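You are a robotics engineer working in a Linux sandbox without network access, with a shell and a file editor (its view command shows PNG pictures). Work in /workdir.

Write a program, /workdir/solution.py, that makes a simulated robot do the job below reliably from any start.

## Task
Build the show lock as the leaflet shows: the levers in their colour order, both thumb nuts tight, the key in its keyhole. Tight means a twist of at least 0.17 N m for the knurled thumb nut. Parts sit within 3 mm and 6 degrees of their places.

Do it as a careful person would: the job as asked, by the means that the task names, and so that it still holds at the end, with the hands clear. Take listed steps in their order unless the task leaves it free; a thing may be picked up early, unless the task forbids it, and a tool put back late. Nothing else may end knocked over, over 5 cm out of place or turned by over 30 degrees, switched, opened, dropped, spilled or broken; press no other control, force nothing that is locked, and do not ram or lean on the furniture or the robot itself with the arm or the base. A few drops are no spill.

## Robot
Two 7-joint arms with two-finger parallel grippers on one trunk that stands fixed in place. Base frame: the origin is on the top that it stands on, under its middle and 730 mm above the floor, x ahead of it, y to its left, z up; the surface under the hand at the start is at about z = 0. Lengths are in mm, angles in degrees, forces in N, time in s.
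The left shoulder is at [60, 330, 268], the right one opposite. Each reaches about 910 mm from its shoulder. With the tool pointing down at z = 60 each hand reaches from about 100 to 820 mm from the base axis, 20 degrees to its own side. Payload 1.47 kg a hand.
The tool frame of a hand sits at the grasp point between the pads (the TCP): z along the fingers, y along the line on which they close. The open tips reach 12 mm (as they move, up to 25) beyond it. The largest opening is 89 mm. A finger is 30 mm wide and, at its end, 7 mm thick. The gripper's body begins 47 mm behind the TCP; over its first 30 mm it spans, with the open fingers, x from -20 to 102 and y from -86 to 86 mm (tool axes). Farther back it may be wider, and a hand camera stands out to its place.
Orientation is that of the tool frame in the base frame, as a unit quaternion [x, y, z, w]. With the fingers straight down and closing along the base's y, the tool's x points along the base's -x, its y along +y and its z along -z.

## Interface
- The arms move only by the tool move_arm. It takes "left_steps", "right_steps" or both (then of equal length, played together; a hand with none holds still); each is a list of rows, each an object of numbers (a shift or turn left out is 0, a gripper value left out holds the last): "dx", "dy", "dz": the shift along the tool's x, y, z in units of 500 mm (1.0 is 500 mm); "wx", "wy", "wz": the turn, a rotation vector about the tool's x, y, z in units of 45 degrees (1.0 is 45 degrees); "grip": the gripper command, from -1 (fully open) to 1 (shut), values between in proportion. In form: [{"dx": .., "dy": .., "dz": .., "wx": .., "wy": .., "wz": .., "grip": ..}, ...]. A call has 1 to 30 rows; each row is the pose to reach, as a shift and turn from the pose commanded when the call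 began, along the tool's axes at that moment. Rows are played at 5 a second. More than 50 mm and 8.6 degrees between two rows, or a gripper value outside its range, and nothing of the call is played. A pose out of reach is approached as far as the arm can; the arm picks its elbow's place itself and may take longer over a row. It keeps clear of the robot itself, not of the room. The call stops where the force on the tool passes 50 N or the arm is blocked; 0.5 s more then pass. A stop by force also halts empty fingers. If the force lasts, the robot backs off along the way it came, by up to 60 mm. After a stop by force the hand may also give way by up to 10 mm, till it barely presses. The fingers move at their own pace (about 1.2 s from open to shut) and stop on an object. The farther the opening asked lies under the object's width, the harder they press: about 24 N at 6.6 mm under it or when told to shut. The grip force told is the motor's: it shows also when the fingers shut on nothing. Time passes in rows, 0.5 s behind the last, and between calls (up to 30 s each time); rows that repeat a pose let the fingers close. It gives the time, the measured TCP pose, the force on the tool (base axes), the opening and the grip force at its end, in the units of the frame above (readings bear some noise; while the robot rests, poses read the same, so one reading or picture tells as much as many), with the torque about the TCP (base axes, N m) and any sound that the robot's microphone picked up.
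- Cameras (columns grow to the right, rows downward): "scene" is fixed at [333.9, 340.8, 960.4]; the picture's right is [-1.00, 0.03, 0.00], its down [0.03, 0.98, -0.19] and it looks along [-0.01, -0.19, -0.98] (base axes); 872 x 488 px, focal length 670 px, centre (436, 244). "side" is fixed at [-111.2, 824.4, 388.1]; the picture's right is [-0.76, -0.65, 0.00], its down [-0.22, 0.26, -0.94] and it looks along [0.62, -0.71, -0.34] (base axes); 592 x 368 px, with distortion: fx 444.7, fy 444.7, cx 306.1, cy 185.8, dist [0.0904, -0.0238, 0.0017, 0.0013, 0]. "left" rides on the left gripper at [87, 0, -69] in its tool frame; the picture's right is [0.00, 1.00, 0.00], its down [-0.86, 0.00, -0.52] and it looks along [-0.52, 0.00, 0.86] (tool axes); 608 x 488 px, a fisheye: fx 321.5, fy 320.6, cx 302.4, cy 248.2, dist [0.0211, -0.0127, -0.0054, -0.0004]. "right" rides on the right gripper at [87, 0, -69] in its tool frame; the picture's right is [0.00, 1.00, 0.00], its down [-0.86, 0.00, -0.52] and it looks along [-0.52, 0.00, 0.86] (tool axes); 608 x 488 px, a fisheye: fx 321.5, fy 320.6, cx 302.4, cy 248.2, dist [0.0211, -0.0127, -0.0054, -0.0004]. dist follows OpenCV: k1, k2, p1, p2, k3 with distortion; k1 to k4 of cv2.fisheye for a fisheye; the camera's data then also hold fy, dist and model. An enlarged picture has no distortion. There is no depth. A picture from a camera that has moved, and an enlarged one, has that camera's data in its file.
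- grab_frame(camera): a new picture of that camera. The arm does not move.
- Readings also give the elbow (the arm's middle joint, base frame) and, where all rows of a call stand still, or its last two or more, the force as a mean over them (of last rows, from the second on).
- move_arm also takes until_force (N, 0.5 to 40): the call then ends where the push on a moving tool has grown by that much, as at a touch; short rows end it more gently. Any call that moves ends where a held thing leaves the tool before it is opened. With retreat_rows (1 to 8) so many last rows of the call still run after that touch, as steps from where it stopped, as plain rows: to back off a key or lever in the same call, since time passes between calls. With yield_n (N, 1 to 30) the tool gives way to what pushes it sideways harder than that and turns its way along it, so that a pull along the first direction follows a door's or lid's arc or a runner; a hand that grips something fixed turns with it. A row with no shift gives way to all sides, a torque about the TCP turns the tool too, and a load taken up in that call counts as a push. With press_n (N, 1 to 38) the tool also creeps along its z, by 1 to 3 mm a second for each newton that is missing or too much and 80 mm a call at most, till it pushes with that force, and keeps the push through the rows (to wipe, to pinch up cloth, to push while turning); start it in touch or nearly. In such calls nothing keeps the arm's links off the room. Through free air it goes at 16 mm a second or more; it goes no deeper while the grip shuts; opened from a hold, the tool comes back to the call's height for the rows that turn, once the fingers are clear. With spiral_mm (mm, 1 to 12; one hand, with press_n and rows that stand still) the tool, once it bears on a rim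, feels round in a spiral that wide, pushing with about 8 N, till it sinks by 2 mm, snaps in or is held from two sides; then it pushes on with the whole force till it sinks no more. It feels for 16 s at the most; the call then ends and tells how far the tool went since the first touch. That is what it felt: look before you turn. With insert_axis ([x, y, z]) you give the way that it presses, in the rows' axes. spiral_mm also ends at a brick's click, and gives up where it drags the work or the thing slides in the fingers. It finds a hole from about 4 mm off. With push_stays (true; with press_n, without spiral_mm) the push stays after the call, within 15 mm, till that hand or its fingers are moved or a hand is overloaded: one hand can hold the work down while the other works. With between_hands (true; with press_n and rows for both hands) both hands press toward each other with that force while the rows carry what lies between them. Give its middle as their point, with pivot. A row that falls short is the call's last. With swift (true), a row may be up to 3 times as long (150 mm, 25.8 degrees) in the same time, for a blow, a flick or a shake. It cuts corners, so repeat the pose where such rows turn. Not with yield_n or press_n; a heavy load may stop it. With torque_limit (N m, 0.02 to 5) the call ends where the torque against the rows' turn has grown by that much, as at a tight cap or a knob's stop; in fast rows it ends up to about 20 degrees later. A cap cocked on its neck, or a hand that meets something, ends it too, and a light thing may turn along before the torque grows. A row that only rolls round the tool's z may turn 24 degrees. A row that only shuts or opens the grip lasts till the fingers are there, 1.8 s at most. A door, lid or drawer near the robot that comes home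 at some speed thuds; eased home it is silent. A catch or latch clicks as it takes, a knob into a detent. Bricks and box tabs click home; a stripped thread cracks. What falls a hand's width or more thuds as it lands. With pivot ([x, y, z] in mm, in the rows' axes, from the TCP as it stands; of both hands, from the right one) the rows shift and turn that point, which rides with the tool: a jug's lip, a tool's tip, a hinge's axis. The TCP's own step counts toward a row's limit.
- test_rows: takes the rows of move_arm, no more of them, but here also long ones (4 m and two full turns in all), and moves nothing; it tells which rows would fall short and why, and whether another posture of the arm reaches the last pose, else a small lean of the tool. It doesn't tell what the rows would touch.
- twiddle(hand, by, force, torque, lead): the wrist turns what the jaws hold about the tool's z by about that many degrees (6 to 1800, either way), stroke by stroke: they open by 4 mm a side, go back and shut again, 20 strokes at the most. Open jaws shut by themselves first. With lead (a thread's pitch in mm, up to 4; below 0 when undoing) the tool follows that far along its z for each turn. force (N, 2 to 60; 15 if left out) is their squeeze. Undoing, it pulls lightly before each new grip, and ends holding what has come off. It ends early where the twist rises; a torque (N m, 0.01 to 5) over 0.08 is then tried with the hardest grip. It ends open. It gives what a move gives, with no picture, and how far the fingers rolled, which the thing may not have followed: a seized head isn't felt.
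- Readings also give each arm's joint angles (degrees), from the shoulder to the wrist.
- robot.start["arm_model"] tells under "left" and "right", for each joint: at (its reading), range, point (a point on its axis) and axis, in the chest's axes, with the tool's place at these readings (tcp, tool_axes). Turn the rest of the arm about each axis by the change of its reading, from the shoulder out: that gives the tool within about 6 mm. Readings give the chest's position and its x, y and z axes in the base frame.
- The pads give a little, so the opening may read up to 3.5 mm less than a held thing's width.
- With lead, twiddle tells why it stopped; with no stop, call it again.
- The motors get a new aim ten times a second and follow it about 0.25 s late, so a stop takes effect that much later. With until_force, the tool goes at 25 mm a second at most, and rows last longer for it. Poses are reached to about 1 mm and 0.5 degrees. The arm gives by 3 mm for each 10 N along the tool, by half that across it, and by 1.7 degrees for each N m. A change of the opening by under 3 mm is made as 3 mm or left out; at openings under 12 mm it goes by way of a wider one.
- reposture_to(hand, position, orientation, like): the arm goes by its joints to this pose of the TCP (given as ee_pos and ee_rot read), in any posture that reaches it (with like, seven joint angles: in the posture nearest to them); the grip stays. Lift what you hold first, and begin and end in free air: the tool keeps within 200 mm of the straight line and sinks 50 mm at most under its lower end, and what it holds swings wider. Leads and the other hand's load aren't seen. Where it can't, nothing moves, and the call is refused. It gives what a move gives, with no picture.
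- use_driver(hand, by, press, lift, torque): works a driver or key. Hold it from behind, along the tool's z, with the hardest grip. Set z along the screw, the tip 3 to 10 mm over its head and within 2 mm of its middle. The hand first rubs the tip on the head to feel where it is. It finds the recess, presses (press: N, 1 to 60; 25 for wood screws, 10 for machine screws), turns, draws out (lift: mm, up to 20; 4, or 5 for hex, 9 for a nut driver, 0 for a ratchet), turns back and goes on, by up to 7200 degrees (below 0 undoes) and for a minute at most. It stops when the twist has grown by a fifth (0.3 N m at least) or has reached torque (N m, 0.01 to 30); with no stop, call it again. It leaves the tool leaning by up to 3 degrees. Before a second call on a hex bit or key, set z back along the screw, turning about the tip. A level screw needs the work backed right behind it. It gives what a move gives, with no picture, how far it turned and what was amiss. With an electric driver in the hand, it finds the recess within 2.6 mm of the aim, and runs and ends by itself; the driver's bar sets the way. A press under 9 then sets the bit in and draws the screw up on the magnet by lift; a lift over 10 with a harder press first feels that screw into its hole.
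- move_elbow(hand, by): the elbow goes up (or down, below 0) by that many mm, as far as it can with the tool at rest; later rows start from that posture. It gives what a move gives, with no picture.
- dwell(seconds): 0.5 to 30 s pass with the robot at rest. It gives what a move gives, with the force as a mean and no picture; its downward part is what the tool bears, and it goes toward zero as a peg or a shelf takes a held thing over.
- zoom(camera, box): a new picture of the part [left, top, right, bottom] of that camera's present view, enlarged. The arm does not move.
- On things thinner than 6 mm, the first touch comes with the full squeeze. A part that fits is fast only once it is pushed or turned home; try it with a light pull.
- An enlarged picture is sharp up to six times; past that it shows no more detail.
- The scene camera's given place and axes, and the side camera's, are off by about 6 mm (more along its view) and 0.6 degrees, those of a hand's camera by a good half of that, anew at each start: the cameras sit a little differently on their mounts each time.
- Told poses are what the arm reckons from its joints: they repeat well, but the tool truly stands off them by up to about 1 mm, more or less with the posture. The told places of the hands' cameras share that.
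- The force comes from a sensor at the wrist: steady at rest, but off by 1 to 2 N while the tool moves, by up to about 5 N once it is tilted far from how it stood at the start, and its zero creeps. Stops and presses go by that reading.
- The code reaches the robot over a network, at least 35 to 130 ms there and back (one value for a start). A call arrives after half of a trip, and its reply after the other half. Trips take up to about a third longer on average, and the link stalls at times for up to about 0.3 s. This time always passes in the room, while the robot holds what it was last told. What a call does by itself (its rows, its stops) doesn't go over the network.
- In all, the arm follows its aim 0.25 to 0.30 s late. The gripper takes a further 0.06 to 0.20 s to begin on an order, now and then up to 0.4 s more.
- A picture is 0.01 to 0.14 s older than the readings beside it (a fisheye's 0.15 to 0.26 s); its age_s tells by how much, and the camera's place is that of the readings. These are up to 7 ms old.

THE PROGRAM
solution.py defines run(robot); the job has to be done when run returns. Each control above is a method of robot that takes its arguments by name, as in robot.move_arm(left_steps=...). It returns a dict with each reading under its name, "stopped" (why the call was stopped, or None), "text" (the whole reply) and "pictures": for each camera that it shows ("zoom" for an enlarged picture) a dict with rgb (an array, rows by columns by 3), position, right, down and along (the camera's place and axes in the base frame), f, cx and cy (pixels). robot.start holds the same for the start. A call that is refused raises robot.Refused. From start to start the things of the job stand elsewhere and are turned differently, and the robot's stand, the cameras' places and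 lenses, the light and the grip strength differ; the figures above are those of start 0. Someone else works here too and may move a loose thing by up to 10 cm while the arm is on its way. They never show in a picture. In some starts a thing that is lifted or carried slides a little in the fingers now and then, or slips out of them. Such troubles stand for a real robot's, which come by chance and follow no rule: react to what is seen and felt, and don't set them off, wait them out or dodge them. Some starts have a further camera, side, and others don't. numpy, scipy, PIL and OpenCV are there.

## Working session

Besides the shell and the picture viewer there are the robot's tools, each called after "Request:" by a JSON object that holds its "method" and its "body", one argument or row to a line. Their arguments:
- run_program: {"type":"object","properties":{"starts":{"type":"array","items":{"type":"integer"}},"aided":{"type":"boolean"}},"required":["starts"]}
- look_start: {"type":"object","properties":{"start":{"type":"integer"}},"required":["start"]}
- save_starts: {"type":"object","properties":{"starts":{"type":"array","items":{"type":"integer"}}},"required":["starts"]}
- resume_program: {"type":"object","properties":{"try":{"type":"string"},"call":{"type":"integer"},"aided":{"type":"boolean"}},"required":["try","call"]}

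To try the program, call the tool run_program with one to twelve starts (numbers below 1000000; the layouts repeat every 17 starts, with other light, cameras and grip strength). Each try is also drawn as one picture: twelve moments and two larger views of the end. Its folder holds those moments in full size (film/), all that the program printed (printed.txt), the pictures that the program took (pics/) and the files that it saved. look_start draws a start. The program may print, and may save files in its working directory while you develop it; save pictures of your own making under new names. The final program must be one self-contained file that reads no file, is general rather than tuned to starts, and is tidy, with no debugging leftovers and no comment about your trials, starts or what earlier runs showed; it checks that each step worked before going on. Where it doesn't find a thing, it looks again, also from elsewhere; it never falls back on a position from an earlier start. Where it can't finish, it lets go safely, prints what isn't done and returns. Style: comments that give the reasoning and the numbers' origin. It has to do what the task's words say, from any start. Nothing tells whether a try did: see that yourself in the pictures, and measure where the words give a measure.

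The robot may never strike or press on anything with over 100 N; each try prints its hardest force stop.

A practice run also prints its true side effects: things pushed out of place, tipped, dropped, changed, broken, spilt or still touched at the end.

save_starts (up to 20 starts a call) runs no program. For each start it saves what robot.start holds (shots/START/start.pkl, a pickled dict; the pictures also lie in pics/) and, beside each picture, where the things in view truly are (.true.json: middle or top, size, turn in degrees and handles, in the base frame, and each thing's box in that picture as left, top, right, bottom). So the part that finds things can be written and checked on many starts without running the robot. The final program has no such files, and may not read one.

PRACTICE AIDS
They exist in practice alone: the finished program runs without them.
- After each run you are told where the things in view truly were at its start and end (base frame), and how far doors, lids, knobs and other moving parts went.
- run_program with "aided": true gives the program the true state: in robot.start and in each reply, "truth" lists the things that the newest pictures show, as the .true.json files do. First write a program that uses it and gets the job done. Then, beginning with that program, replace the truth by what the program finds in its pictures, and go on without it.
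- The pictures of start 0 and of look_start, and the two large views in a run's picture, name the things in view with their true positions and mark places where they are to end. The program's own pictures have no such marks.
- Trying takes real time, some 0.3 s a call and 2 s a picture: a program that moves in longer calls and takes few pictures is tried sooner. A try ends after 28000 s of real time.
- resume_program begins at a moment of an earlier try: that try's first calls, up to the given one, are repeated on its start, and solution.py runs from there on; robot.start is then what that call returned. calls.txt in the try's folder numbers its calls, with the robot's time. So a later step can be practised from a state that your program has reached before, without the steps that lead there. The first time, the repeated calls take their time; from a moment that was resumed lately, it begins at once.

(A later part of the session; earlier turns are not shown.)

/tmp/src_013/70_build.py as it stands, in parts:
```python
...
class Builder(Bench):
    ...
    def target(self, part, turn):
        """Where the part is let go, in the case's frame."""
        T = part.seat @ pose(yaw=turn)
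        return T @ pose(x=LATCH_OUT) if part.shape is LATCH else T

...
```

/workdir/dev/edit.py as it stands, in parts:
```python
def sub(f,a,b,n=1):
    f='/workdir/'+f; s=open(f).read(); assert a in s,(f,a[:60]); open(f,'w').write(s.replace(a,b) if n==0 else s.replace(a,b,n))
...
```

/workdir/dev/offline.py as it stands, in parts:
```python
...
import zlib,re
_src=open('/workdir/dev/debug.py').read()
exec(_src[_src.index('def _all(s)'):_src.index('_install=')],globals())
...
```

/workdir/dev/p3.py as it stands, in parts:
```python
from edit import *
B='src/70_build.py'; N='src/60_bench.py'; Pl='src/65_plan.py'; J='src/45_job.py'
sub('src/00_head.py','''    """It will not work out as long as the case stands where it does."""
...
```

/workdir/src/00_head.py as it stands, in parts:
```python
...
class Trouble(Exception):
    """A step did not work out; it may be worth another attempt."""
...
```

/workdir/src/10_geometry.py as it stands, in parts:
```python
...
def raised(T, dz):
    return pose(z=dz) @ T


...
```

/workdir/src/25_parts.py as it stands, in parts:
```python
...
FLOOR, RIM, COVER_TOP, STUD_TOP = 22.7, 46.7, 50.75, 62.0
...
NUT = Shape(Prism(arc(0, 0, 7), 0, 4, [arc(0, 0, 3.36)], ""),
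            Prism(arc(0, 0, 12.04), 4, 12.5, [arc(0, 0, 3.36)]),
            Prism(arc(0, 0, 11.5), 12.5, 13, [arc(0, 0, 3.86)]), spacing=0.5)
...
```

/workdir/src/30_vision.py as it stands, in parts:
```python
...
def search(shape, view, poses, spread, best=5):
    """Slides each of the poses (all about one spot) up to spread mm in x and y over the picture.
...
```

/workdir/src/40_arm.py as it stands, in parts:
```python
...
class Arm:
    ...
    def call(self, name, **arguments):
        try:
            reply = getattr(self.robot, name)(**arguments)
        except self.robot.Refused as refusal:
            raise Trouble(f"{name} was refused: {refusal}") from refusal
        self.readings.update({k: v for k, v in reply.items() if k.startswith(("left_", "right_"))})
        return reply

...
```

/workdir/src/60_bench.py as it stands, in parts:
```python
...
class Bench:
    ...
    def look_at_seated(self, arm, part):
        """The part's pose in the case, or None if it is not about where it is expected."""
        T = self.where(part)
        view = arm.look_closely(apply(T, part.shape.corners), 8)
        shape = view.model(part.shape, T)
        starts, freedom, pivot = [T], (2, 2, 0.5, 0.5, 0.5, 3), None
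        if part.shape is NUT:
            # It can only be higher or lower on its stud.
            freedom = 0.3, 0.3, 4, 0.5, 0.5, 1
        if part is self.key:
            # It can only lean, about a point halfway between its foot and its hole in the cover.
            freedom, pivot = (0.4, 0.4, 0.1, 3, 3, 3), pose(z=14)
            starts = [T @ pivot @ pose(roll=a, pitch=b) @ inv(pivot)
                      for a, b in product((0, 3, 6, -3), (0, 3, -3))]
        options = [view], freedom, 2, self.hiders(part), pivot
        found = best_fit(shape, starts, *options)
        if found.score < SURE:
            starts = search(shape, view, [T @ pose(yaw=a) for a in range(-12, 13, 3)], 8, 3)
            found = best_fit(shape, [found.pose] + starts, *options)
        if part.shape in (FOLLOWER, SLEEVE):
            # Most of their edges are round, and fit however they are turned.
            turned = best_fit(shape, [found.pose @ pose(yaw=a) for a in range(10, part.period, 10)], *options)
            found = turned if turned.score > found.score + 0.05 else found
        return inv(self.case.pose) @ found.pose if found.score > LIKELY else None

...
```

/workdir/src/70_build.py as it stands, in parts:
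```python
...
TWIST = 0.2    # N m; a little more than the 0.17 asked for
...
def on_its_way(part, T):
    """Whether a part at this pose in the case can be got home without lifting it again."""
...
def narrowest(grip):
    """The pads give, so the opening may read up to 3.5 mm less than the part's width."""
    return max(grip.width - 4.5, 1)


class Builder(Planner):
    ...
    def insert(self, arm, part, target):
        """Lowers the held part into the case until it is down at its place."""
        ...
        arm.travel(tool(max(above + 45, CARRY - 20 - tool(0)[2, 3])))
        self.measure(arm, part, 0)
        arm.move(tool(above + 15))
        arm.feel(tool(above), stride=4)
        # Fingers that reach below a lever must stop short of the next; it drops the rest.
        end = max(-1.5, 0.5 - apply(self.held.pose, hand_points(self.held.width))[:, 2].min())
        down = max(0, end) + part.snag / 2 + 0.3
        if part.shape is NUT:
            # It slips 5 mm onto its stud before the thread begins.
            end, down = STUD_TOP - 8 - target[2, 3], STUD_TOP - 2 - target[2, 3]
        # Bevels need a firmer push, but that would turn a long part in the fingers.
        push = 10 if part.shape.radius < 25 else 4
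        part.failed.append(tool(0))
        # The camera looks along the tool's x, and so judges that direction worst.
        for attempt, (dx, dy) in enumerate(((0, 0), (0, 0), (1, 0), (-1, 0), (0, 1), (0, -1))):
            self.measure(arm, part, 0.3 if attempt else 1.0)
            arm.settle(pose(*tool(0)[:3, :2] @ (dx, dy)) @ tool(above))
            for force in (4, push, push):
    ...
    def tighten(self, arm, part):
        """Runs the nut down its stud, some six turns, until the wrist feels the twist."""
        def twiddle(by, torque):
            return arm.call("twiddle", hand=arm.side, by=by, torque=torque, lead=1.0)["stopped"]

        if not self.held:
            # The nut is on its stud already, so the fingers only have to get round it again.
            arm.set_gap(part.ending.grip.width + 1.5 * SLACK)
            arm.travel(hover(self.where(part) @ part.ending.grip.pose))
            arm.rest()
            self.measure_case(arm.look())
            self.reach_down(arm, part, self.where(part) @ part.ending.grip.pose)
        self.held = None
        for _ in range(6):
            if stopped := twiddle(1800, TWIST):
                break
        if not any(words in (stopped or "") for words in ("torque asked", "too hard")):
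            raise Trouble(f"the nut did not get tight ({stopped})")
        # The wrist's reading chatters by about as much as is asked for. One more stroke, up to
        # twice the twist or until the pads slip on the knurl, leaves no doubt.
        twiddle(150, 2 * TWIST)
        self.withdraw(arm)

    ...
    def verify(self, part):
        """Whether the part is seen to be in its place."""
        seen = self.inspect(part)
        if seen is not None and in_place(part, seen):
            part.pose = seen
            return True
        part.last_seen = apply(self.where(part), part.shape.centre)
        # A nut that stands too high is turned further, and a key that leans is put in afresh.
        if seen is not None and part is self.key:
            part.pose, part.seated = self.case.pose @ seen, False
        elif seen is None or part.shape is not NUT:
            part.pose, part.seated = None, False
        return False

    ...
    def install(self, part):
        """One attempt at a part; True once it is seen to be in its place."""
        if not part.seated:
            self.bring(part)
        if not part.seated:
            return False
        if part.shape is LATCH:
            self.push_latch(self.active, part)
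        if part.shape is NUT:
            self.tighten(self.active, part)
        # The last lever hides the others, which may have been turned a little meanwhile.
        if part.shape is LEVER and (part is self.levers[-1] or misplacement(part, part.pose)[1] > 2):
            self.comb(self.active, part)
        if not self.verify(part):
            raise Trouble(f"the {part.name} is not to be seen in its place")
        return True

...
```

```bash
cd /workdir && grep -h "too hard" runs/*/log.txt | cut -c1-420 | head; echo; grep -n "" runs/029_start133/log.txt | sed -n '/twiddle/,$p' | cut -c1-300 | head -70; cat src/45_job.py
```

```text
-90 {'force': 60} fingers rolled: -7.0 strokes: 2 stopped: it turns too hard, or the strokes slip, at about 0.34 N m z 79.3 [('case', 16.0, 31.0), (' nut', -6.0, 58.0)]
150 {'force': 60} fingers rolled: 91.0 strokes: 4 stopped: it turns too hard, or the strokes slip, at about 0.40 N m z 76.6 [('case', 15.0, 31.0), (' nut', -15.0, 58.0)]
[964s c525]    twiddle {'hand': 'left', 'by': 150, 'torque': 0.4, 'lead': 1.0} | fingers rolled: 80.0 strokes: 3 stopped: it turns too hard, or the strokes slip, at about 0.36 N m [293.2, 101.1, 79.6] F [0.5, 0.0, 0.0] M [0.01, 0.08, 0.02] gap 34.9
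[915s c524]    twiddle {'hand': 'left', 'by': 150, 'torque': 0.4, 'lead': 1.0} | fingers rolled: 80.0 strokes: 3 stopped: it turns too hard, or the strokes slip, at about 0.31 N m [387.5, 80.4, 79.8] F [-0.4, -0.5, 0.5] M [0.07, -0.04, -0.01] gap 35.2
[1527s c642]    twiddle {'hand': 'left', 'by': 1800, 'torque': 0.2, 'lead': 1.0} | stops so far: 1, the hardest at 50 N fingers rolled: 731.0 strokes: 9 stopped: it turns too hard, or the strokes slip, at about 0.10 N m [367.3, 141.1, 76.0] F [0.7, 0.1, 0.5] M [0.02, 0.05, 0.03] gap 12.8

377:[953s c580]    twiddle {'hand': 'left', 'by': 1800, 'torque': 0.2, 'lead': 1.0} | fingers rolled: 1110.0 strokes: 7 [317.4, 240.9, 83.7] F [0.8, 0.0, -0.2] M [0.02, 0.09, 0.01] gap 35.1
378:[1014s c581]    twiddle {'hand': 'left', 'by': 1800, 'torque': 0.2, 'lead': 1.0} | fingers rolled: 900.0 strokes: 6 [317.4, 241.0, 81.5] F [0.3, 0.4, 0.0] M [-0.04, 0.03, 0.02] gap 35.1
379:[1040s c582]    twiddle {'hand': 'left', 'by': 1800, 'torque': 0.2, 'lead': 1.0} | fingers rolled: 152.0 strokes: 3 stopped: the twist at the wrist rose to the torque asked for [317.5, 241.5, 81.3] F [0.6, 0.0, -0.2] M [0.01, 0.07, 0.02] gap 35.1
380:[1057s c583]    twiddle {'hand': 'left', 'by': 150, 'torque': 0.4, 'lead': 1.0} | fingers rolled: 150.0 strokes: 2 [317.0, 241.5, 79.9] F [0.7, -0.2, -0.1] M [0.05, 0.09, 0.01] gap 35.1
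381:[1061s c586]   fit CASE 0.79 (348.7,190.6,-0.0 y-90.5 l0.0)
382:[1061s c587]   fit NUT 0.94 (317.3,241.0,51.0 y-130.5 l0.2)
383:[1061s c587] inspect >>> nut [0.4 0.2] [ -0.1   0.2   0.3  -0.2  -0.  -40. ]
384:[1061s c589] plan === nut (526.7,349.3,0.0 y-1.2 l0.1) left cost 1.0 gap 33.0 pick [  2. 467.  30.  -4.   0.   0.  -0.] place [-32. 361.  81.   1.]
385:[1074s c592] travel left [  2. 467. 144.  -4.] J [ 22.   6. -24. 125.   4.  49.  -6.] elbow [140. 322. 555.]
386:[1076s c594]   fit NUT 0.85 (527.2,348.8,0.1 y-7.6 l0.1)
387:[1081s c597] feel left -0.32 off [-0.38  0.12 -0.32 -0.1   0.21 -0.09] F [1.1, 0.0, -0.6]
388:[1084s c599] settle [-0.29  0.01  0.27 -0.11  0.09 -0.09]
389:[1085s c601]   fit NUT 0.97 (526.2,348.6,0.1 y-7.2 l0.2)
390:[1085s c601] look_at_held nut change [-0.93  0.27 -0.05 -0.17 -0.03 -0.41] gap 22.9
391:[1093s c603] travel left [-32. 364. 145.   1.] J [ 40. -14.  -8. 146.  -3.  48.   3.] elbow [ 51. 347. 565.]
392:[1094s c605]   fit NUT 0.99 (368.5,139.9,114.5 y-30.1 l0.2)
393:[1094s c605] look_at_held nut change [ 0.04 -0.06  0.39 -0.05 -0.06  0.09] gap 22.9
394:[1094s c606]   fit CASE 0.95 (349.1,189.9,-0.0 y-90.6 l0.1)
395:[1098s c608] feel left 0.01 off [-0.02  0.22 -0.    0.02 -0.22  0.09] F [0.5, 0.1, -0.3]
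396:[1099s c610]   fit NUT 0.99 (368.5,140.0,65.4 y-31.9 l0.1)
397:[1099s c610] look_at_held nut change [ 0.03 -0.21 -0.32  0.01 -0.05  1.32] gap 22.9
398:[1099s c611]   fit CASE 0.76 (349.1,189.4,-0.0 y-90.5 l0.0)
399:[1100s c612] settle [-0.26 -0.24  0.07  0.08 -0.15 -0.03]
400:[1102s c613]    move_arm {'until_force': 4} | stopped in row 4 (left hand): TOUCH line, as far along as the tool got [369.6, 138.2, 91.9] F [0.5, 0.5, 0.2] M [-0.06, 0.05, 0.01] gap 22.9
401:[1102s c613] feel left 7.47 off [-0.38  0.02  7.47  0.   -0.   -0.  ] F [0.5, 0.5, 0.2]
402:[1103s c614]    move_arm {'until_force': 10} | stopped in row 5 (left hand): TOUCH line, as far along as the tool got [370.1, 137.5, 91.0] F [0.2, 0.4, -0.6] M [-0.04, 0.0, 0.01] gap 22.9
403:[1103s c614] feel left 6.57 off [-0.81 -0.31  6.57  0.   -0.   -0.  ] F [0.2, 0.4, -0.6]
404:[1105s c615]    move_arm {'until_force': 10} | stopped in row 5 (left hand): TOUCH line, as far along as the tool got [370.9, 137.4, 90.1] F [0.3, 0.2, -0.2] M [0.04, 0.03, 0.01] gap 22.9
405:[1105s c615] feel left 5.67 off [-0.75  0.35  5.67  0.   -0.   -0.  ] F [0.3, 0.2, -0.2]
406:[1119s c616]    twiddle {'hand': 'left', 'by': 1800, 'torque': 0.2, 'lead': 1.0} | stops so far: 1, the hardest at 50 N stopped: the force on the tool passed its limit at 50 N (the readings are from after the stop); the commanded pose is now the measured one fingers rolled: 160.0 strokes: 2 [368
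407:[1119s c616] install TROUBLE the nut did not get tight (the force on the tool passed its limit at 50 N (the readings are from after the stop); the commanded pose is now the measured one)
408:[1119s c616] PRINT Another attempt is needed: the nut did not get tight (the force on the tool passed its limit at 50 N (the readings are from after the stop); the commanded pose is now the measured one).
409:[1125s c619] recover done
410:[1128s c621] travel left [-32. 362. 195.   1.] J [ 35. -19.  -3. 141.  -1.  57.   2.] elbow [ 25. 357. 562.]
411:[1130s c623]   fit CASE 0.77 (348.9,190.6,0.0 y-90.2 l0.0)
412:[1134s c625] feel left -0.30 off [ 0.19 -0.09 -0.3   0.13 -0.13 -0.1 ] F [0.6, 0.0, -0.1]
413:[1136s c626] settle [-0.12 -0.03  0.3  -0.11  0.29  0.01]
414:[1199s c627]    twiddle {'hand': 'left', 'by': 1800, 'torque': 0.2, 'lead': 1.0} | stops so far: 1, the hardest at 50 N fingers rolled: 1060.0 strokes: 7 [367.6, 140.8, 81.0] F [0.2, 0.0, 0.0] M [0.02, 0.0, 0.01] gap 34.8
415:[1239s c628]    twiddle {'hand': 'left', 'by': 1800, 'torque': 0.2, 'lead': 1.0} | stops so far: 1, the hardest at 50 N fingers rolled: 350.0 strokes: 3 stopped: the grip shut on nothing [366.9, 141.0, 77.7] F [0.1, -0.4, 0.0] M [0.08, -0.01, 0.02] gap 5.5
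416:[1239s c628] install TROUBLE the nut did not get tight (the grip shut on nothing)
417:[1239s c628] PRINT Another attempt is needed: the nut did not get tight (the grip shut on nothing).
418:[1245s c631] recover done
419:[1249s c633] travel left [-32. 362. 195.   1.] J [ 21. -19.  10. 142.   4.  57.  -2.] elbow [ 13. 338. 562.]
420:[1250s c635]   fit CASE 0.97 (349.1,190.4,-0.0 y-90.7 l0.0)
421:[1255s c637] feel left 0.31 off [ 0.17  0.2   0.3  -0.44  0.12 -0.2 ] F [1.2, 0.0, 0.2]
422:[1257s c638] settle [-0.23  0.31 -0.09  0.32  0.27 -0.09]
423:[1329s c639]    twiddle {'hand': 'left', 'by': 1800, 'torque': 0.2, 'lead': 1.0} | stops so far: 1, the hardest at 50 N fingers rolled: 1014.0 strokes: 8 [367.4, 140.7, 80.2] F [0.8, 0.0, -0.1] M [0.03, 0.08, 0.01] gap 12.8
424:[1389s c640]    twiddle {'hand': 'left', 'by': 1800, 'torque': 0.2, 'lead': 1.0} | stops so far: 1, the hardest at 50 N fingers rolled: 940.0 strokes: 6 [367.6, 141.1, 78.5] F [0.8, -0.1, 0.3] M [0.04, 0.08, 0.03] gap 12.8
425:[1450s c641]    twiddle {'hand': 'left', 'by': 1800, 'torque': 0.2, 'lead': 1.0} | stops so far: 1, the hardest at 50 N fingers rolled: 900.0 strokes: 6 [367.4, 139.9, 77.1] F [0.2, -0.1, 0.4] M [0.03, -0.01, 0.03] gap 12.8
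426:[1527s c642]    twiddle {'hand': 'left', 'by': 1800, 'torque': 0.2, 'lead': 1.0} | stops so far: 1, the hardest at 50 N fingers rolled: 731.0 strokes: 9 stopped: it turns too hard, or the strokes slip, at about 0.10 N m [367.3, 141.1, 76.0] F [0.7, 0.1, 0.5] M [0.02, 0.05, 0.03] gap 12.8
427:[1543s c643]    twiddle {'hand': 'left', 'by': 150, 'torque': 0.4, 'lead': 1.0} | stops so far: 1, the hardest at 50 N fingers rolled: 150.0 strokes: 3 [367.4, 140.6, 76.0] F [0.5, -0.2, 0.4] M [0.05, 0.04, 0.03] gap 12.8
428:[1547s c646]   fit CASE 0.92 (349.3,191.5,0.0 y-90.7 l0.0)
429:[1547s c647]   fit NUT 0.14 (368.1,141.2,51.6 y-30.8 l0.0)
430:[1547s c647]   fit NUT 0.25 (366.8,133.2,50.9 y-33.7 l0.1)
431:[1551s c649] travel left [-29. 355. 159. -67.] J [ 25. -20.  -5. 152.  25.  46. -93.] elbow [ 15. 356. 561.]
432:[1552s c651]   fit CASE 0.73 (349.1,191.6,0.0 y-90.7 l0.0)
433:[1552s c652]   fit NUT 0.13 (368.1,141.4,52.8 y-30.7 l0.0)
434:[1552s c652]   fit NUT 0.25 (374.5,134.6,48.8 y-33.7 l0.0)
435:[1558s c654] travel left [-32. 343. 158.  10.] J [  8. -36.  30. 165.  26.  30.  -7.] elbow [-80. 324. 531.]
436:[1559s c656]   fit CASE 0.85 (349.6,190.7,0.0 y-90.7 l0.1)
437:[1559s c657]   fit NUT 0.15 (368.6,140.4,48.0 y-30.7 l0.1)
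438:[1559s c657]   fit NUT 0.25 (362.0,137.2,49.8 y-42.7 l0.1)
439:[1567s c660] travel left [ -29.  371.  159. -120.] J [  32.   -4.  -12.  133.   16.   65. -137.] elbow [ 91. 323. 564.]
440:[1568s c662]   fit CASE 0.98 (348.9,189.9,-0.0 y-90.7 l0.1)
441:[1568s c663]   fit NUT 0.18 (367.8,139.9,50.4 y-30.7 l0.1)
442:[1568s c663]   fit NUT 0.24 (365.6,139.8,50.0 y-18.7 l0.1)
443:[1578s c666] travel left [-34. 350. 158.  56.] J [-11. -40.  56. 156.  22.  41.  47.] elbow [-94. 256. 512.]
444:[1580s c668]   fit CASE 0.78 (349.7,191.2,-0.0 y-90.7 l0.0)
445:[1580s c669]   fit NUT 0.22 (368.7,141.0,48.6 y-30.7 l0.1)
446:[1580s c669]   fit NUT 0.26 (362.5,139.9,51.2 y-33.7 l0.1)
# ---------------------------------------------------------------------------------------
# The job: which parts, in what order, where they go and how they are held
# ---------------------------------------------------------------------------------------

# pose is the tool's in the part's frame; the penalty ranks grips that would all do.
Grip = namedtuple("Grip", "pose width penalty", defaults=(0.0,))
# A place where the pads can close on a part, across its x, y or z, or on a round section.
Pinch = namedtuple("Pinch", "point across width")
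X, Y, Z, ROUND = 0, 1, 2, None
ALL_ROUND = range(0, 360, 20)
# Any farther, and the camera (positive tilts) or the gripper's body would meet the table.
TILTS = (0, 15, -15, 25, 35, -30, -45, -55)


def grips(x, y, tip, width, yaws, penalty=0.0):
    """Upright grips with the finger tips at (x, y, tip)."""
    return [Grip(downward(x, y, tip + tip_reach(width), yaw), width, penalty) for yaw in yaws]


def corner_grips(frame, x, z, depth, width, yaws_and_tilts, penalty):
    """Tilted grips. The fingers' lower edge passes through (x, 0, z) and ends depth beyond it."""
    return [Grip(frame @ downward(x, 0, z, yaw, tilt) @ pose(-15 * np.sign(tilt), 0, depth - tip_reach(width)),
                 width, penalty) for yaw, tilt in yaws_and_tilts]


@dataclass(eq=False)
class Part:
    name: str
    shape: Shape
    colour: str
    patch: tuple             # least and greatest area of that colour, seen from above
    period: int = 360        # it is the same after this turn; 0 if it is round
    rests: tuple = (0,)      # heights at which it waits
    seat: np.ndarray = None  # its place in the case
    entry: float = 0.0       # height of its underside just above what it has to go into or over
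    grips: list = field(default_factory=list)    # those that it can be put in with
    pinches: list = field(default_factory=list)  # for moving it to a better place first
    turners: list = field(default_factory=list)  # grips for turning it right side up
    flips: bool = False      # it is the same upside down
    snag: float = 6.0        # least height above its place at which it could get stuck
    pose: np.ndarray = None  # on the table, or in the case once it is seated
    seated: bool = False
    ending: tuple = None     # the plan by which it is to go in
    last_seen: np.ndarray = None
    failed: list = field(default_factory=list)   # poses that have been tried in vain
    fumbles: int = 0         # how often in a row it could not be taken

    @property
    def turns(self):
        return range(0, 360, self.period) if self.period else ALL_ROUND

    def failures(self, T, within=15):
        return sum(np.abs(between(T, U)).max() < within for U in self.failed)

    def off_upright(self, down):
        """How far it would be from lying as it can be put in from; the key may lie flat."""
        turn = angle(down, -UP)
        return abs(turn - 90) if self.shape is KEY else min(turn, 180 - turn) if self.flips else turn

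    def pinch_grips(self):
        """Ways to pinch it however it lies, with the tool tilted about its closing line."""
        floor = self.shape.lowest(self.pose) + 0.8
        for point, across, width in self.pinches:
            point, axis = apply(self.pose, point), self.pose[:3, Z if across is ROUND else across]
            bearing, rise = np.degrees(np.arctan2(axis[1], axis[0])), 90 - angle(axis, UP)
            if across is ROUND:
                sides = product(ALL_ROUND if abs(rise) > 72 else (bearing, bearing + 180), [0])
            else:
                # A slight lean is put right by the pads as they close.
                roll = rise * (abs(rise) > 8)
                sides = [(bearing - 90, roll), (bearing + 90, -roll)] if abs(rise) < 35 else []
            for (yaw, roll), tilt, x in product(sides, TILTS, range(-10, 11, 5)):
                # The point lies x off the pads' middle, and no deeper in than the floor allows.
                T = pose(*point, yaw, roll=roll) @ downward(0, 0, 0, 0, tilt)
                T = T @ pose(-x, 0, -tip_reach(width))
                deepest = (apply(T, hand_points(width + 2))[:, 2].min() - floor) / -T[2, 2]
                for depth in np.arange(min(9, deepest), min(2.5, point[2] - floor - 0.6), -3):
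                    grip = inv(self.pose) @ T @ pose(z=depth)
                    if not self.shape.contains(apply(grip, pad_points(width))).any():
                        yield Grip(grip, width, (abs(tilt) + abs(roll) + abs(x)) / 10 + (9 - depth) / 2)

    def presses(self):
        """Ways to set the shut fingers on top of it."""
        points = apply(self.pose, self.shape.whole.points)
        middle = apply(self.pose, self.shape.balance)
        for spot in [middle, *(0.7 * points + 0.3 * middle)[::len(points) // 8]]:
            under = np.linalg.norm(points[:, :2] - spot[:2], axis=1) < 16
            for yaw, tilt in product(range(0, 360, 30), (0, 25)) if under.any() else ():
                yield from corner_grips(inv(self.pose) @ pose(*spot[:2], 0, yaw), 0, points[under, 2].max(),
                                        0, 0, [(0, tilt)], np.linalg.norm(spot - middle) / 10 + tilt / 5)


def parts_in_order():
    parts = [
        # No finger fits between latch and wall, so it is held where its head sticks out. Where
        # the robot's own body is in the way there, the hand leans over the case.
        Part("latch bar", LATCH, "steel", (300, 1800), seat=pose(25, 33, FLOOR), entry=RIM + 3,
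             grips=grips(43, 0, 3, 13.4, [0]) + corner_grips(pose(), 28, 24, 23, 13.4, [(0, 25)], 6),
             pinches=[Pinch((31, 0, 10), Y, 13.4), Pinch((31, 0, 10), Z, 20),
                      Pinch((37, -4, 10), X, 27.9), Pinch((37, -4, 16), X, 27.9),
                      *(Pinch((x, 0, 4), *side) for x in (-25, 0) for side in ((Y, 5.7), (Z, 8)))]),
        # The pivot stands at the very end of the bolt's slot; 0.3 mm inward gives it room.
        Part("bolt", BOLT, "brass", (1300, 4000), seat=pose(21.4, 2, FLOOR), entry=RIM + 3,
             grips=grips(36.9, 0, 7, 37.4, [90, 270]),
             pinches=[Pinch((30, 0, 10.6), Y, 21.6), Pinch((34, 0, 10.6), Z, 20),
                      Pinch((44, 0, 10.6), Y, 21.6), Pinch((44, 0, 10.6), Z, 20),
                      Pinch((36.9, 0, 11), X, 37.4), Pinch((36.9, 0, 16), X, 37.4),
                      Pinch((0, 0, 1.8), Y, 16)]),
        # Holding the sleeve 3 mm off centre keeps the fingers from the wall. Should it have to be
        # put right later, they must stay above the levers.
        Part("sleeve", SLEEVE, "copper", (50, 600), seat=pose(*KEYWAY, FLOOR), entry=FLOOR + 7,
             grips=grips(0, 3, 13, 15, [90, 270]) + grips(0, 3, 19.3, 15, [90, 270], 20),
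             flips=True, snag=4,
             pinches=[Pinch((0, 0, z), ROUND, 15) for z in (4.5, 11.5, 18.5)]
             + [Pinch((0, 0, 11.5), Z, 23)]),
        Part("follower", FOLLOWER, "brass", (130, 900), 180, seat=pose(*FOLLOWER_SEAT, FLOOR),
             entry=FLOOR + 7, grips=grips(0, 0, 25.3, 13.6, ALL_ROUND), snag=3.5,
             pinches=[Pinch((0, 0, z), ROUND, 13.6) for z in (3, 25, 29)] + [Pinch((0, 0, 16), Z, 32)])]
    # Levers are held at the window end, where the fingers miss the sleeve. On their ribs the
    # finger tips can reach below them.
    for layer, name in enumerate(("red", "blue", "gold", "green", "purple")):
        parts.append(Part(name + " lever", LEVER, name.replace("gold", "brass"), (700, 2200),
                          rests=(18, 0), seat=pose(-1, 2, FLOOR + 3.55 + 3 * layer), entry=RIM + 3,
                          grips=grips(27, 0, -1.5, 30, [0, 180]) + grips(27, 0, 0.3, 30, [0, 180], 9),
                          pinches=[Pinch((3, 0, 1.5), Y, 30), Pinch((18, 0, 1.5), Y, 30),
                                   Pinch((-0.2, 0, 1.5), X, 58.5), Pinch((22, 0, 1.5), Z, 3),
                                   Pinch((-15, 0, 1.5), Z, 3)],
                          turners=corner_grips(pose(z=3, roll=180), 23, 0.2, 0, 30,
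                                               [(180, 25), (0, -50)], 3)))
    parts += [
        Part("collar", COLLAR, "steel", (40, 330), 0, (18, 0), seat=pose(*PIVOT, FLOOR + 18.55),
             entry=RIM + 3, grips=grips(0, 0, 0.8, 15, ALL_ROUND), flips=True, snag=3,
             pinches=[Pinch((0, 0, 2.5), ROUND, 15), Pinch((0, 0, 2.5), Z, 4.6)]),
        Part("cover", COVER, "black", (130, 750), rests=(18, 9, 0), seat=pose(0, 0, RIM + 0.1),
             entry=STUD_TOP + 3, grips=grips(-4, 10, 8, 17, [0, 180]), snag=8,
             pinches=[Pinch((-4, 10, 17), ROUND, 17)])]
    parts += [Part("nut", NUT, "brass", (250, 750), 0, seat=pose(*stud, RIM + 4.05),
                   entry=STUD_TOP + 3, grips=grips(0, 0, 4.5, 23, ALL_ROUND),
                   pinches=[Pinch((0, 0, z), ROUND, 23) for z in (6, 11)] + [Pinch((0, 0, 6.5), Z, 13)])
              for stud in STUDS]
    # The key is held across its bow, so that the camera sees its ring and its bit. If it lies
    # flat, the hand leans one way to take it and the other way to put it in.
    flat = [grip for side in (0, 180) for grip in corner_grips(
        pose(yaw=side, pitch=90), -64.5, -0.9, 0, 25.8, [(180, -45), (180, -55), (0, 35)], 20)]
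    # It can lean farthest toward its bit; with its foot that way too, it leans less.
    return parts + [Part("key", KEY, "steel", (200, 1000), entry=RIM + 8, snag=12,
                         seat=pose(KEYWAY[0], KEYWAY[1] - 0.5, FLOOR),
                         grips=grips(0, 0, 52, 25.8, [0, 180]) + flat,
                         pinches=[Pinch((0, 0, 64.5), Y, 25.8), Pinch((0, -4.3, 12), Y, 14.7)])]
```

```bash
cd /workdir && cat src/00_head.py && python3 - <<'EOF'
import sys
sys.path.insert(0,'/workdir/dev')
from edit import sub
f='src/70_build.py'
sub(f,'''            # It slips 5 mm onto its stud before the thread begins.
            end, down = STUD_TOP - 8 - target[2, 3], STUD_TOP - 2 - target[2, 3]''',
'''            # It slips 4 to 5 mm onto its stud before the thread begins; beside it, less than 3.
            end, down = STUD_TOP - 8 - target[2, 3], STUD_TOP - 3.3 - target[2, 3]''')
sub(f,'''        def twiddle(by, torque):
            return arm.call("twiddle", hand=arm.side, by=by, torque=torque, lead=1.0)["stopped"]
''','''        def twiddle(by, torque):
            reply = arm.call("twiddle", hand=arm.side, by=by, torque=torque, lead=1.0)
            # The fingers end a little wider than what they have been turning.
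            if arm.gap < narrowest(part.ending.grip):
                raise Trouble("the nut has come off its stud")
            return reply["stopped"] or ""
''')
sub(f,'''        if not any(words in (stopped or "") for words in ("torque asked", "too hard")):
            raise Trouble(f"the nut did not get tight ({stopped})")''',
'''        stalled = re.search(r"too hard.* ([\\d.]+) N m", stopped)
        if not ("torque asked" in stopped or stalled and float(stalled[1]) >= TWIST):
            raise Trouble(f"the nut did not get tight ({stopped})")''')
sub(f,'''        elif seen is None or part.shape is not NUT:
''','''        elif seen is None or not (part.shape is NUT and on_its_way(part, seen)):
''')
sub(f,'''        """One attempt at a part; True once it is seen to be in its place."""
        if not part.seated:
''','''        """One attempt at a part; True once it is seen to be in its place."""
        if part.shape is NUT and part.seated:
            # The attempt that failed may have thrown it off its stud.
            self.verify(part)
        if not part.seated:
''')
sub('src/60_bench.py','''            freedom = 0.3, 0.3, 4, 0.5, 0.5, 1
''','''            starts, freedom = [raised(T, z) for z in (0, 4, 8)], (0.3, 0.3, 4, 0.5, 0.5, 1)
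''')
EOF
grep -n "def best_fit" -A22 src/30_vision.py; grep -n "STUD_TOP\|^RIM\|^FLOOR" src/25_parts.py
```

```text
"""Builds the show lock as its leaflet shows.

The hand cameras do all the seeing. Each thing has an edge model; colour says where to look,
and fitting the model to an enlarged picture says exactly where it is. The cameras are first
calibrated on the lock case. Before a part goes in, the part in the fingers and the case are
measured from the same spot, so that slips and the arm's own errors cancel. Every step is
checked by touch and by sight before the next begins.

Sizes were measured on close pictures of the parts, seats on the leaflet's view from above.
"""
from collections import Counter, namedtuple
from contextlib import suppress
from dataclasses import dataclass, field
from functools import cache, cached_property
from itertools import chain, compress, islice, product

import cv2
import numpy as np
from numpy.linalg import inv
from scipy.optimize import least_squares
from scipy.spatial import ConvexHull
from scipy.spatial.transform import Rotation


class Trouble(Exception):
    """A step did not work out; it may be worth another attempt."""


class OutOfReach(Trouble):
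    """It will not work out as long as the case stands where it does."""


class Setback(Exception):
    """A step that was done has come undone."""


137:def best_fit(shape, starts, *arguments, **options):
138-    return max((fit(shape, T, *arguments, **options) for T in starts), key=lambda f: f.score)
139-
140-
141-def plan_grid(x, y, z, half_x, half_y, cell):
142-    gx, gy = np.meshgrid(np.arange(-half_x, half_x, cell), np.arange(-half_y, half_y, cell))
143-    return np.stack([gx + x, gy + y, np.full_like(gx, z)], -1)
144-
145-
146-def search(shape, view, poses, spread, best=5):
147-    """Slides each of the poses (all about one spot) up to spread mm in x and y over the picture.
148-
149-    The picture is flattened onto the plane of the shape's edges, where a shift of the shape is
150-    a shift of its image. Edge directions are compared as doubled angles, so that it does not
151-    matter which side is the brighter. Returns the best few distinct poses.
152-    """
153-    cell = np.clip(shape.radius / 70, 0.3, 1.0)
154-    spot = np.median(apply(poses[0], shape.points), axis=0)
155-    spot[:2] = apply(poses[0], shape.centre)[:2]
156-
157-    def flatten(points):
158-        rays = points - view.eye
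159-        return (view.eye + rays * ((spot[2] - view.eye[2]) / rays[:, 2:]) - spot) @ [1, 1j, 0]
5:FLOOR, RIM, COVER_TOP, STUD_TOP = 22.7, 46.7, 50.75, 62.0
24:                     Prism(arc(*stud, 3), FLOOR, STUD_TOP - 1.5, edges=""),
25:                     Prism(arc(*stud, 2), FLOOR, STUD_TOP)]
```

```bash
cd /workdir && sed -i 's/^from collections import Counter, namedtuple/import re\nfrom collections import Counter, namedtuple/' src/00_head.py && cat src/10_geometry.py src/20_shapes.py src/25_parts.py
```

```text
# ---------------------------------------------------------------------------------------
# Poses: 4 x 4 matrices, millimetres and degrees
# ---------------------------------------------------------------------------------------

UP = np.array([0.0, 0.0, 1.0])


def pose(x=0.0, y=0.0, z=0.0, yaw=0.0, pitch=0.0, roll=0.0):
    T = np.eye(4)
    T[:3, :3] = Rotation.from_euler("ZYX", [yaw, pitch, roll], degrees=True).as_matrix()
    T[:3, 3] = x, y, z
    return T


def step(v):
    """The pose of a 6-vector: a shift and a rotation vector in degrees."""
    T = np.eye(4)
    T[:3, :3] = cv2.Rodrigues(np.radians(np.asarray(v[3:], float)))[0]
    T[:3, 3] = v[:3]
    return T


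def between(A, B):
    """The 6-vector that leads from A to B, in A's axes."""
    D = inv(A) @ B
    return np.r_[D[:3, 3], Rotation.from_matrix(D[:3, :3]).as_rotvec(degrees=True)]


def apply(T, points):
    return np.asarray(points, float) @ T[:3, :3].T + T[:3, 3]


def unit(v):
    return v / (np.linalg.norm(v, axis=-1, keepdims=True) + 1e-12)


def angle(a, b):
    return np.degrees(np.arccos(np.clip(unit(a) @ unit(b), -1, 1)))


def raised(T, dz):
    return pose(z=dz) @ T


def yaw_of(T):
    return np.degrees(np.arctan2(T[1, 0], T[0, 0]))


def lean_of(T):
    """Angle between the pose's z axis and straight up."""
    return angle(T[:3, 2], UP)


def wrap(angle, period=360.0):
    return (angle + period / 2) % period - period / 2


def downward(x, y, z, yaw, tilt=0.0):
    """Tool pointing down, its camera looking toward yaw; tilt swings the fingers that way."""
    return pose(x, y, z, yaw, pitch=180 - tilt)


# ---------------------------------------------------------------------------------------
# Shapes: stacks of prisms, whose edges are matched with the pictures
# ---------------------------------------------------------------------------------------

def arc(x, y, r, a0=0.0, a1=360.0):
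    a = np.radians(np.linspace(a0, a1, int(abs(a1 - a0) / 7.5) + 2))
    return np.c_[x + r * np.cos(a), y + r * np.sin(a)]


def rect(x0, x1, y0, y1, r=0.0):
    return np.vstack([arc(x1 - r, y0 + r, r, -90, 0), arc(x1 - r, y1 - r, r, 0, 90),
                      arc(x0 + r, y1 - r, r, 90, 180), arc(x0 + r, y0 + r, r, 180, 270)])


def outline(*pieces):
    return np.vstack(pieces).astype(float)


def keyhole(x, y, r, width, length):
    """A round hole with a slot that runs toward -y."""
    a = np.degrees(np.arcsin(width / 2 / r))
    return outline(arc(x, y, r, a - 90, 270 - a),
                   [x - width / 2, y - length], [x + width / 2, y - length])


def at_height(points, z):
    return np.c_[points, np.full(len(points), z)]


def rim_edges(line, z, spacing):
    """Rows of point, tangent, outward normal and 1, which marks an edge as sharp."""
    sides = np.roll(line, -1, 0) - line
    lengths = np.linalg.norm(sides, axis=1)
    ends = np.cumsum(lengths)
    count = max(12, int(ends[-1] / spacing))
    s = (np.arange(count) + 0.5) * ends[-1] / count
    i = np.searchsorted(ends, s)
    t = sides[i] / lengths[i, None]
    xy = line[i] + t * (s - ends[i] + lengths[i])[:, None]
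    return np.c_[at_height(xy, z), at_height(t, 0), at_height(t[:, ::-1] * [1, -1], 0), np.ones(count)]


def side_edges(line, z0, z1, spacing):
    """The same for lines up the sides; a blunt one shows only to an eye that grazes it."""
    line = line[np.linalg.norm(np.roll(line, -1, 0) - line, axis=1) > 1e-6]
    after = unit(np.roll(line, -1, 0) - line)
    before = np.roll(after, 1, 0)
    bend = np.linalg.norm(after - before, axis=1) / 2
    rest = np.c_[np.tile([0, 0, 1], (len(line), 1)),
                 at_height(unit(after + before)[:, ::-1] * [1, -1], 0), np.where(bend > 0.25, 1, bend)]
    return np.vstack([np.c_[at_height(line, z), rest] for z in np.arange(z0 + 0.4, z1, spacing)])


# Outlines run anticlockwise. edges names those that show well from above: top, foot, sides.
Prism = namedtuple("Prism", "outer z0 z1 holes edges frame", defaults=((), "top", np.eye(4)))


class Shape:
    CELL = 0.25

    def __init__(self, *prisms, spacing=1.0):
        self.prisms, self.spacing = prisms, spacing
        self.blocks = [apply(p.frame, np.vstack([at_height(p.outer, p.z0), at_height(p.outer, p.z1)]))
                       for p in prisms]
        self.corners = np.vstack(self.blocks)
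        self.low, self.high = self.corners.min(0), self.corners.max(0)
        self.centre = (self.low + self.high) / 2
        self.radius = np.linalg.norm(self.corners - self.centre, axis=1).max()
        self._sample_edges()
        self._fill_cells()

    def _sample_edges(self):
        found = [np.zeros((0, 13))]
        for p in self.prisms:
            holes = [h[::-1] for h in p.holes]
            rims = {"top": ([p.outer, *holes], p.z1), "foot": ([p.outer], p.z0), "under": (holes, p.z0)}
            rows = [rim_edges(line, z, self.spacing) for name, (lines, z) in rims.items()
                    if name in p.edges for line in lines]
            if "sides" in p.edges:
                rows.append(side_edges(p.outer, p.z0, p.z1, self.spacing))
            for r in rows:
                # A probe lies just off the surface; if it can be seen, so can its edge.
                off = 0.1 if lean_of(p.frame) < 1 else 0.4 * np.sign(r[:, 2:3])
                probes, R = r[:, :3] + 0.45 * r[:, 6:9] + off * UP, p.frame[:3, :3].T
                found.append(np.c_[apply(p.frame, r[:, :3]), r[:, 3:6] @ R, r[:, 6:9] @ R,
                                   apply(p.frame, probes), r[:, 9]])
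        self.points, self.tangents, self.outward, self.probes, self.bend = np.split(
            np.vstack(found), (3, 6, 9, 12), axis=1)

    def _fill_cells(self):
        """For each cell of the plan: the heights between which there is material."""
        self.origin = self.low[:2] - 1
        width, height = ((self.high[:2] + 1 - self.origin) / self.CELL).astype(int) + 1
        self.bottom = np.full((height, width), np.inf, np.float32)
        self.top = np.full((height, width), -np.inf, np.float32)
        for p, block in zip(self.prisms, self.blocks):
            pieces = [(p.outer, p.holes, p.z0, p.z1)]
            if lean_of(p.frame) > 1:
                # A prism on its side is filled with thin upright ones, one for each of its sides.
                a, b = np.split(block, 2)
                pieces = [(q[:, :2], (), *sorted((q[0, 2], block[:, 2].mean())))
                          for q in np.stack([a, np.roll(a, 1, 0), np.roll(b, 1, 0), b], 1)]
            for outer, holes, z0, z1 in pieces:
                mask = np.zeros((height, width), np.uint8)
                for line, value in [(outer, 1)] + [(h, 0) for h in holes]:
                    cells = np.round((line - self.origin) / self.CELL * 16).astype(np.int32)
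                    cv2.fillPoly(mask, [cells], value, shift=4)
                self.bottom[mask > 0] = np.minimum(self.bottom[mask > 0], z0)
                self.top[mask > 0] = np.maximum(self.top[mask > 0], z1)

    @cached_property
    def whole(self):
        """The shape with all its edges, for when it is seen from the side or from below."""
        return Shape(*(p._replace(edges="top foot under sides") for p in self.prisms),
                     spacing=self.spacing)

    def contains(self, points):
        cells = np.round((points[..., :2] - self.origin) / self.CELL).astype(int)
        i = np.clip(cells[..., 1], 0, self.top.shape[0] - 1)
        j = np.clip(cells[..., 0], 0, self.top.shape[1] - 1)
        return (points[..., 2] > self.bottom[i, j]) & (points[..., 2] < self.top[i, j])

    def hides(self, points, eye):
        """Which points this shape hides from the eye (both in the shape's frame)."""
        rays = eye - points
        rays[np.abs(rays) < 1e-9] = 1e-9
        a, b = (self.low - points) / rays, (self.high - points) / rays
        enter = np.maximum(np.minimum(a, b).max(1), 0)
        leave = np.minimum(np.maximum(a, b).min(1), 1)
        hidden = np.zeros(len(points), bool)
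        hit = leave > enter
        t = enter[hit, None] + (leave - enter)[hit, None] * np.linspace(0.01, 0.99, 60)
        hidden[hit] = self.contains(points[hit, None] + t[..., None] * rays[hit, None]).any(1)
        return hidden

    def shows(self, eye):
        """Which of its own edge points the eye sees, and not end on."""
        rays = unit(eye - self.points)
        across = np.linalg.norm(np.cross(rays, self.tangents), axis=1)
        seen = (across > 0.3) & (np.abs((rays * self.outward).sum(1)) < 1.01 * across * self.bend[:, 0])
        seen[seen] = ~self.hides(self.probes[seen], eye)
        return seen

    @cached_property
    def balance(self):
        """Its centre of mass."""
        i, j = np.nonzero(self.top > self.bottom)
        middles = np.c_[self.origin + np.c_[j, i] * self.CELL, (self.top[i, j] + self.bottom[i, j]) / 2]
        return np.average(middles, 0, self.top[i, j] - self.bottom[i, j])

    @cached_property
    def hull(self):
        return ConvexHull(self.corners - self.balance).equations

    def settles(self, down):
        """Which of its directions ends up pointing down if it is let go with this one down.

        It tips onto the face of its hull that lies under its centre of mass, again and again.
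        """
        face = None
        while face != (face := np.argmin(self.hull[:, :3] @ down / self.hull[:, 3])):
            down = self.hull[face, :3]
        return down

    def lowest(self, T):
        return apply(T, self.corners)[:, 2].min()

    def laid(self, T, down):
        """T, turned so that this direction of the shape points down, and set on the table."""
        axis = np.cross(T[:3, :3] @ down, -UP) + [1e-9, 0, 0]
        middle = pose(*apply(T, self.centre))
        T = middle @ step(np.r_[0, 0, 0, unit(axis) * angle(T[:3, :3] @ down, -UP)]) @ inv(middle) @ T
        return raised(T, -self.lowest(T))

    def settled(self, T):
        """A measured pose, rid of small errors if it is one at rest on the table."""
        down, resting = -T[2, :3], self.settles(-T[2, :3])
        if abs(self.lowest(T)) > 2:
            return T
        return self.laid(T, resting if angle(down, resting) < 60 / self.radius else down)


# ---------------------------------------------------------------------------------------
# The lock. The case's frame: middle of its board on the table, x toward the notched wall
# ---------------------------------------------------------------------------------------

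FLOOR, RIM, COVER_TOP, STUD_TOP = 22.7, 46.7, 50.75, 62.0
PIVOT, FOLLOWER_SEAT, KEYWAY = (-22, 2), (-45, 26), (2, -27)
STUDS = (-50, -32), (50, 19.5)


def case_shape():
    wall = outline([64, -9.6], [61.1, -9.6], arc(58.7, -40.7, 2.4, 0, -90),
                   arc(-58.7, -40.7, 2.4, -90, -180), arc(-58.7, 40.7, 2.4, 180, 90),
                   arc(58.7, 40.7, 2.4, 90, 0), arc(58.7, 40.7, 5.3, 0, 90),
                   arc(-58.7, 40.7, 5.3, 90, 180), arc(-58.7, -40.7, 5.3, 180, 270),
                   arc(58.7, -40.7, 5.3, 270, 360))
    fittings = [Prism(arc(*FOLLOWER_SEAT, 9.6), FLOOR, 26.2, [arc(*FOLLOWER_SEAT, 7.8)]),
                Prism(outline(arc(*KEYWAY, 10.4, -72, 252), arc(*KEYWAY, 8.1, 247, -67)),
                      FLOOR, 26.7),
                Prism(arc(*PIVOT, 3), FLOOR, 44, edges=""),
                Prism(arc(*PIVOT, 1.85), FLOOR, 46.5)]
    fittings += [Prism(arc(4, y, 1.15), FLOOR, 32.9) for y in (27.4, 38.6)]
    for stud in STUDS:
        fittings += [Prism(arc(*stud, 4.7), FLOOR, 46.9),
                     Prism(arc(*stud, 3), FLOOR, STUD_TOP - 1.5, edges=""),
                     Prism(arc(*stud, 2), FLOOR, STUD_TOP)]
    return Shape(Prism(rect(-84.75, 84.75, -61.75, 61.75), 0, 19.05),
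                 Prism(rect(-64, 64, -46, 46, 5.3), 19.05, FLOOR, edges="foot"),
                 Prism(wall, FLOOR, RIM), Prism(rect(61.1, 64, 13.6, 25.3), FLOOR, RIM),
                 *fittings, spacing=1.5)


CASE = case_shape()
LATCH = Shape(Prism(outline([-50.85, -5.9], [-46.2, -5.9], [-46.2, -2.93], [23.15, -2.93],
                            [23.15, 2.93], [-46.2, 2.93], [-46.2, 5.9], [-50.85, 5.9]), 0, 7.65),
              Prism(outline([23.15, -6.83], [50.8, -6.83], [50.8, -5], [40.8, 6.83], [23.15, 6.83]),
                    0, 19.6), spacing=0.7)
BOLT = Shape(Prism(outline([-55.6, -7.93], arc(-19.9, -9.93, 4.95, 156, 24), [18.25, -7.93],
                           [18.25, 7.93], [-55.6, 7.93]),
                   0, 3.75, [rect(-47.17, -28.35, -3.48, 3.48, 3.47)]),
             Prism(rect(18.25, 55.57, -10.8, 10.8), 1.4, 20.35, edges="top foot"),
             Prism(rect(19, 55, -10, 10), 0, 1.4, edges=""),
             Prism(rect(-5, -0.93, -2.35, 2.35), 0, 21.25), spacing=0.8)
FOLLOWER = Shape(Prism(arc(0, 0, 6.83), 0.4, 9.45, edges="foot"),
                 Prism(outline(arc(0, 0, 9.47, -71.3, 71.3), arc(0, 11.1, 3.05, 0, 180),
                               arc(0, 0, 9.47, 108.7, 251.3), arc(0, -11.1, 3.05, 180, 360)),
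                       9.45, 16.4, edges="top foot"),
                 Prism(arc(0, 0, 6.83), 16.4, 32, [rect(-4.07, 4.07, -4.07, 4.07)]), spacing=0.5)
SLEEVE = Shape(Prism(outline(arc(0, 0, 7.46, -72.1, 252.1), arc(0, 0, 3.82, 233, -53)), 0.2, 23.1,
                     edges="top foot"), spacing=0.4)
LEVER = Shape(Prism(outline(arc(-21, 0, 8.47, 110, 250), [-4.5, -15], arc(25.9, -11.9, 3.1, -90, 0),
                            arc(25.9, 11.9, 3.1, 0, 90), [-4.5, 15]), 0, 3,
                    [arc(-21, 0, 3.48), rect(4.5, 11.45, -9.15, 5.65),
                     rect(16.5, 23.45, -9.15, 5.65)]), spacing=0.7)
COLLAR = Shape(Prism(arc(0, 0, 7.5), 0.4, 4.6, [arc(0, 0, 3.45)], "top foot"), spacing=0.4)
COVER = Shape(Prism(rect(-64, 64, -46, 46, 5.15), 0, 3.95,
                    [arc(*FOLLOWER_SEAT, 7.8), keyhole(*KEYWAY, 4.2, 5.1, 12.55),
                     *(arc(*stud, 3.72) for stud in STUDS)], "top foot"),
              Prism(arc(-4, 10, 7), 3.95, 18.6, edges=""),
              Prism(arc(-4, 10, 8.47), 18.6, 22.05, edges="top foot"))
NUT = Shape(Prism(arc(0, 0, 7), 0, 4, [arc(0, 0, 3.36)], ""),
            Prism(arc(0, 0, 12.04), 4, 12.5, [arc(0, 0, 3.36)]),
            Prism(arc(0, 0, 11.5), 12.5, 13, [arc(0, 0, 3.86)]), spacing=0.5)
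BOW = pose(z=64.5)
KEY = Shape(Prism(arc(0, 0, 3), 0, 53, edges="foot sides"),
            Prism(rect(-1.3, 1.3, -11.2, -2), 4, 17.7, edges=""),
            Prism(arc(0, 0, 12.8), -2, 2, [arc(-3, 0, 5.6)], "top foot under sides",
                  BOW @ pose(pitch=90)), spacing=0.6)

# What the parts wait on: the key in a block, each lever on a rib of the rack.
BLOCK = Shape(Prism(rect(-22, 22, -22, 22, 3.2), 0, 30, [keyhole(0, 3.85, 3.6, 3.65, 12.35)]),
              spacing=0.8)
KEY_IN_BLOCK = pose(0, 4.1, 6, roll=2)
RIB = Shape(Prism(rect(-42, 42, -30, 30), 0, 8), Prism(rect(-27, 27, -7, 7), 8, 18))
```

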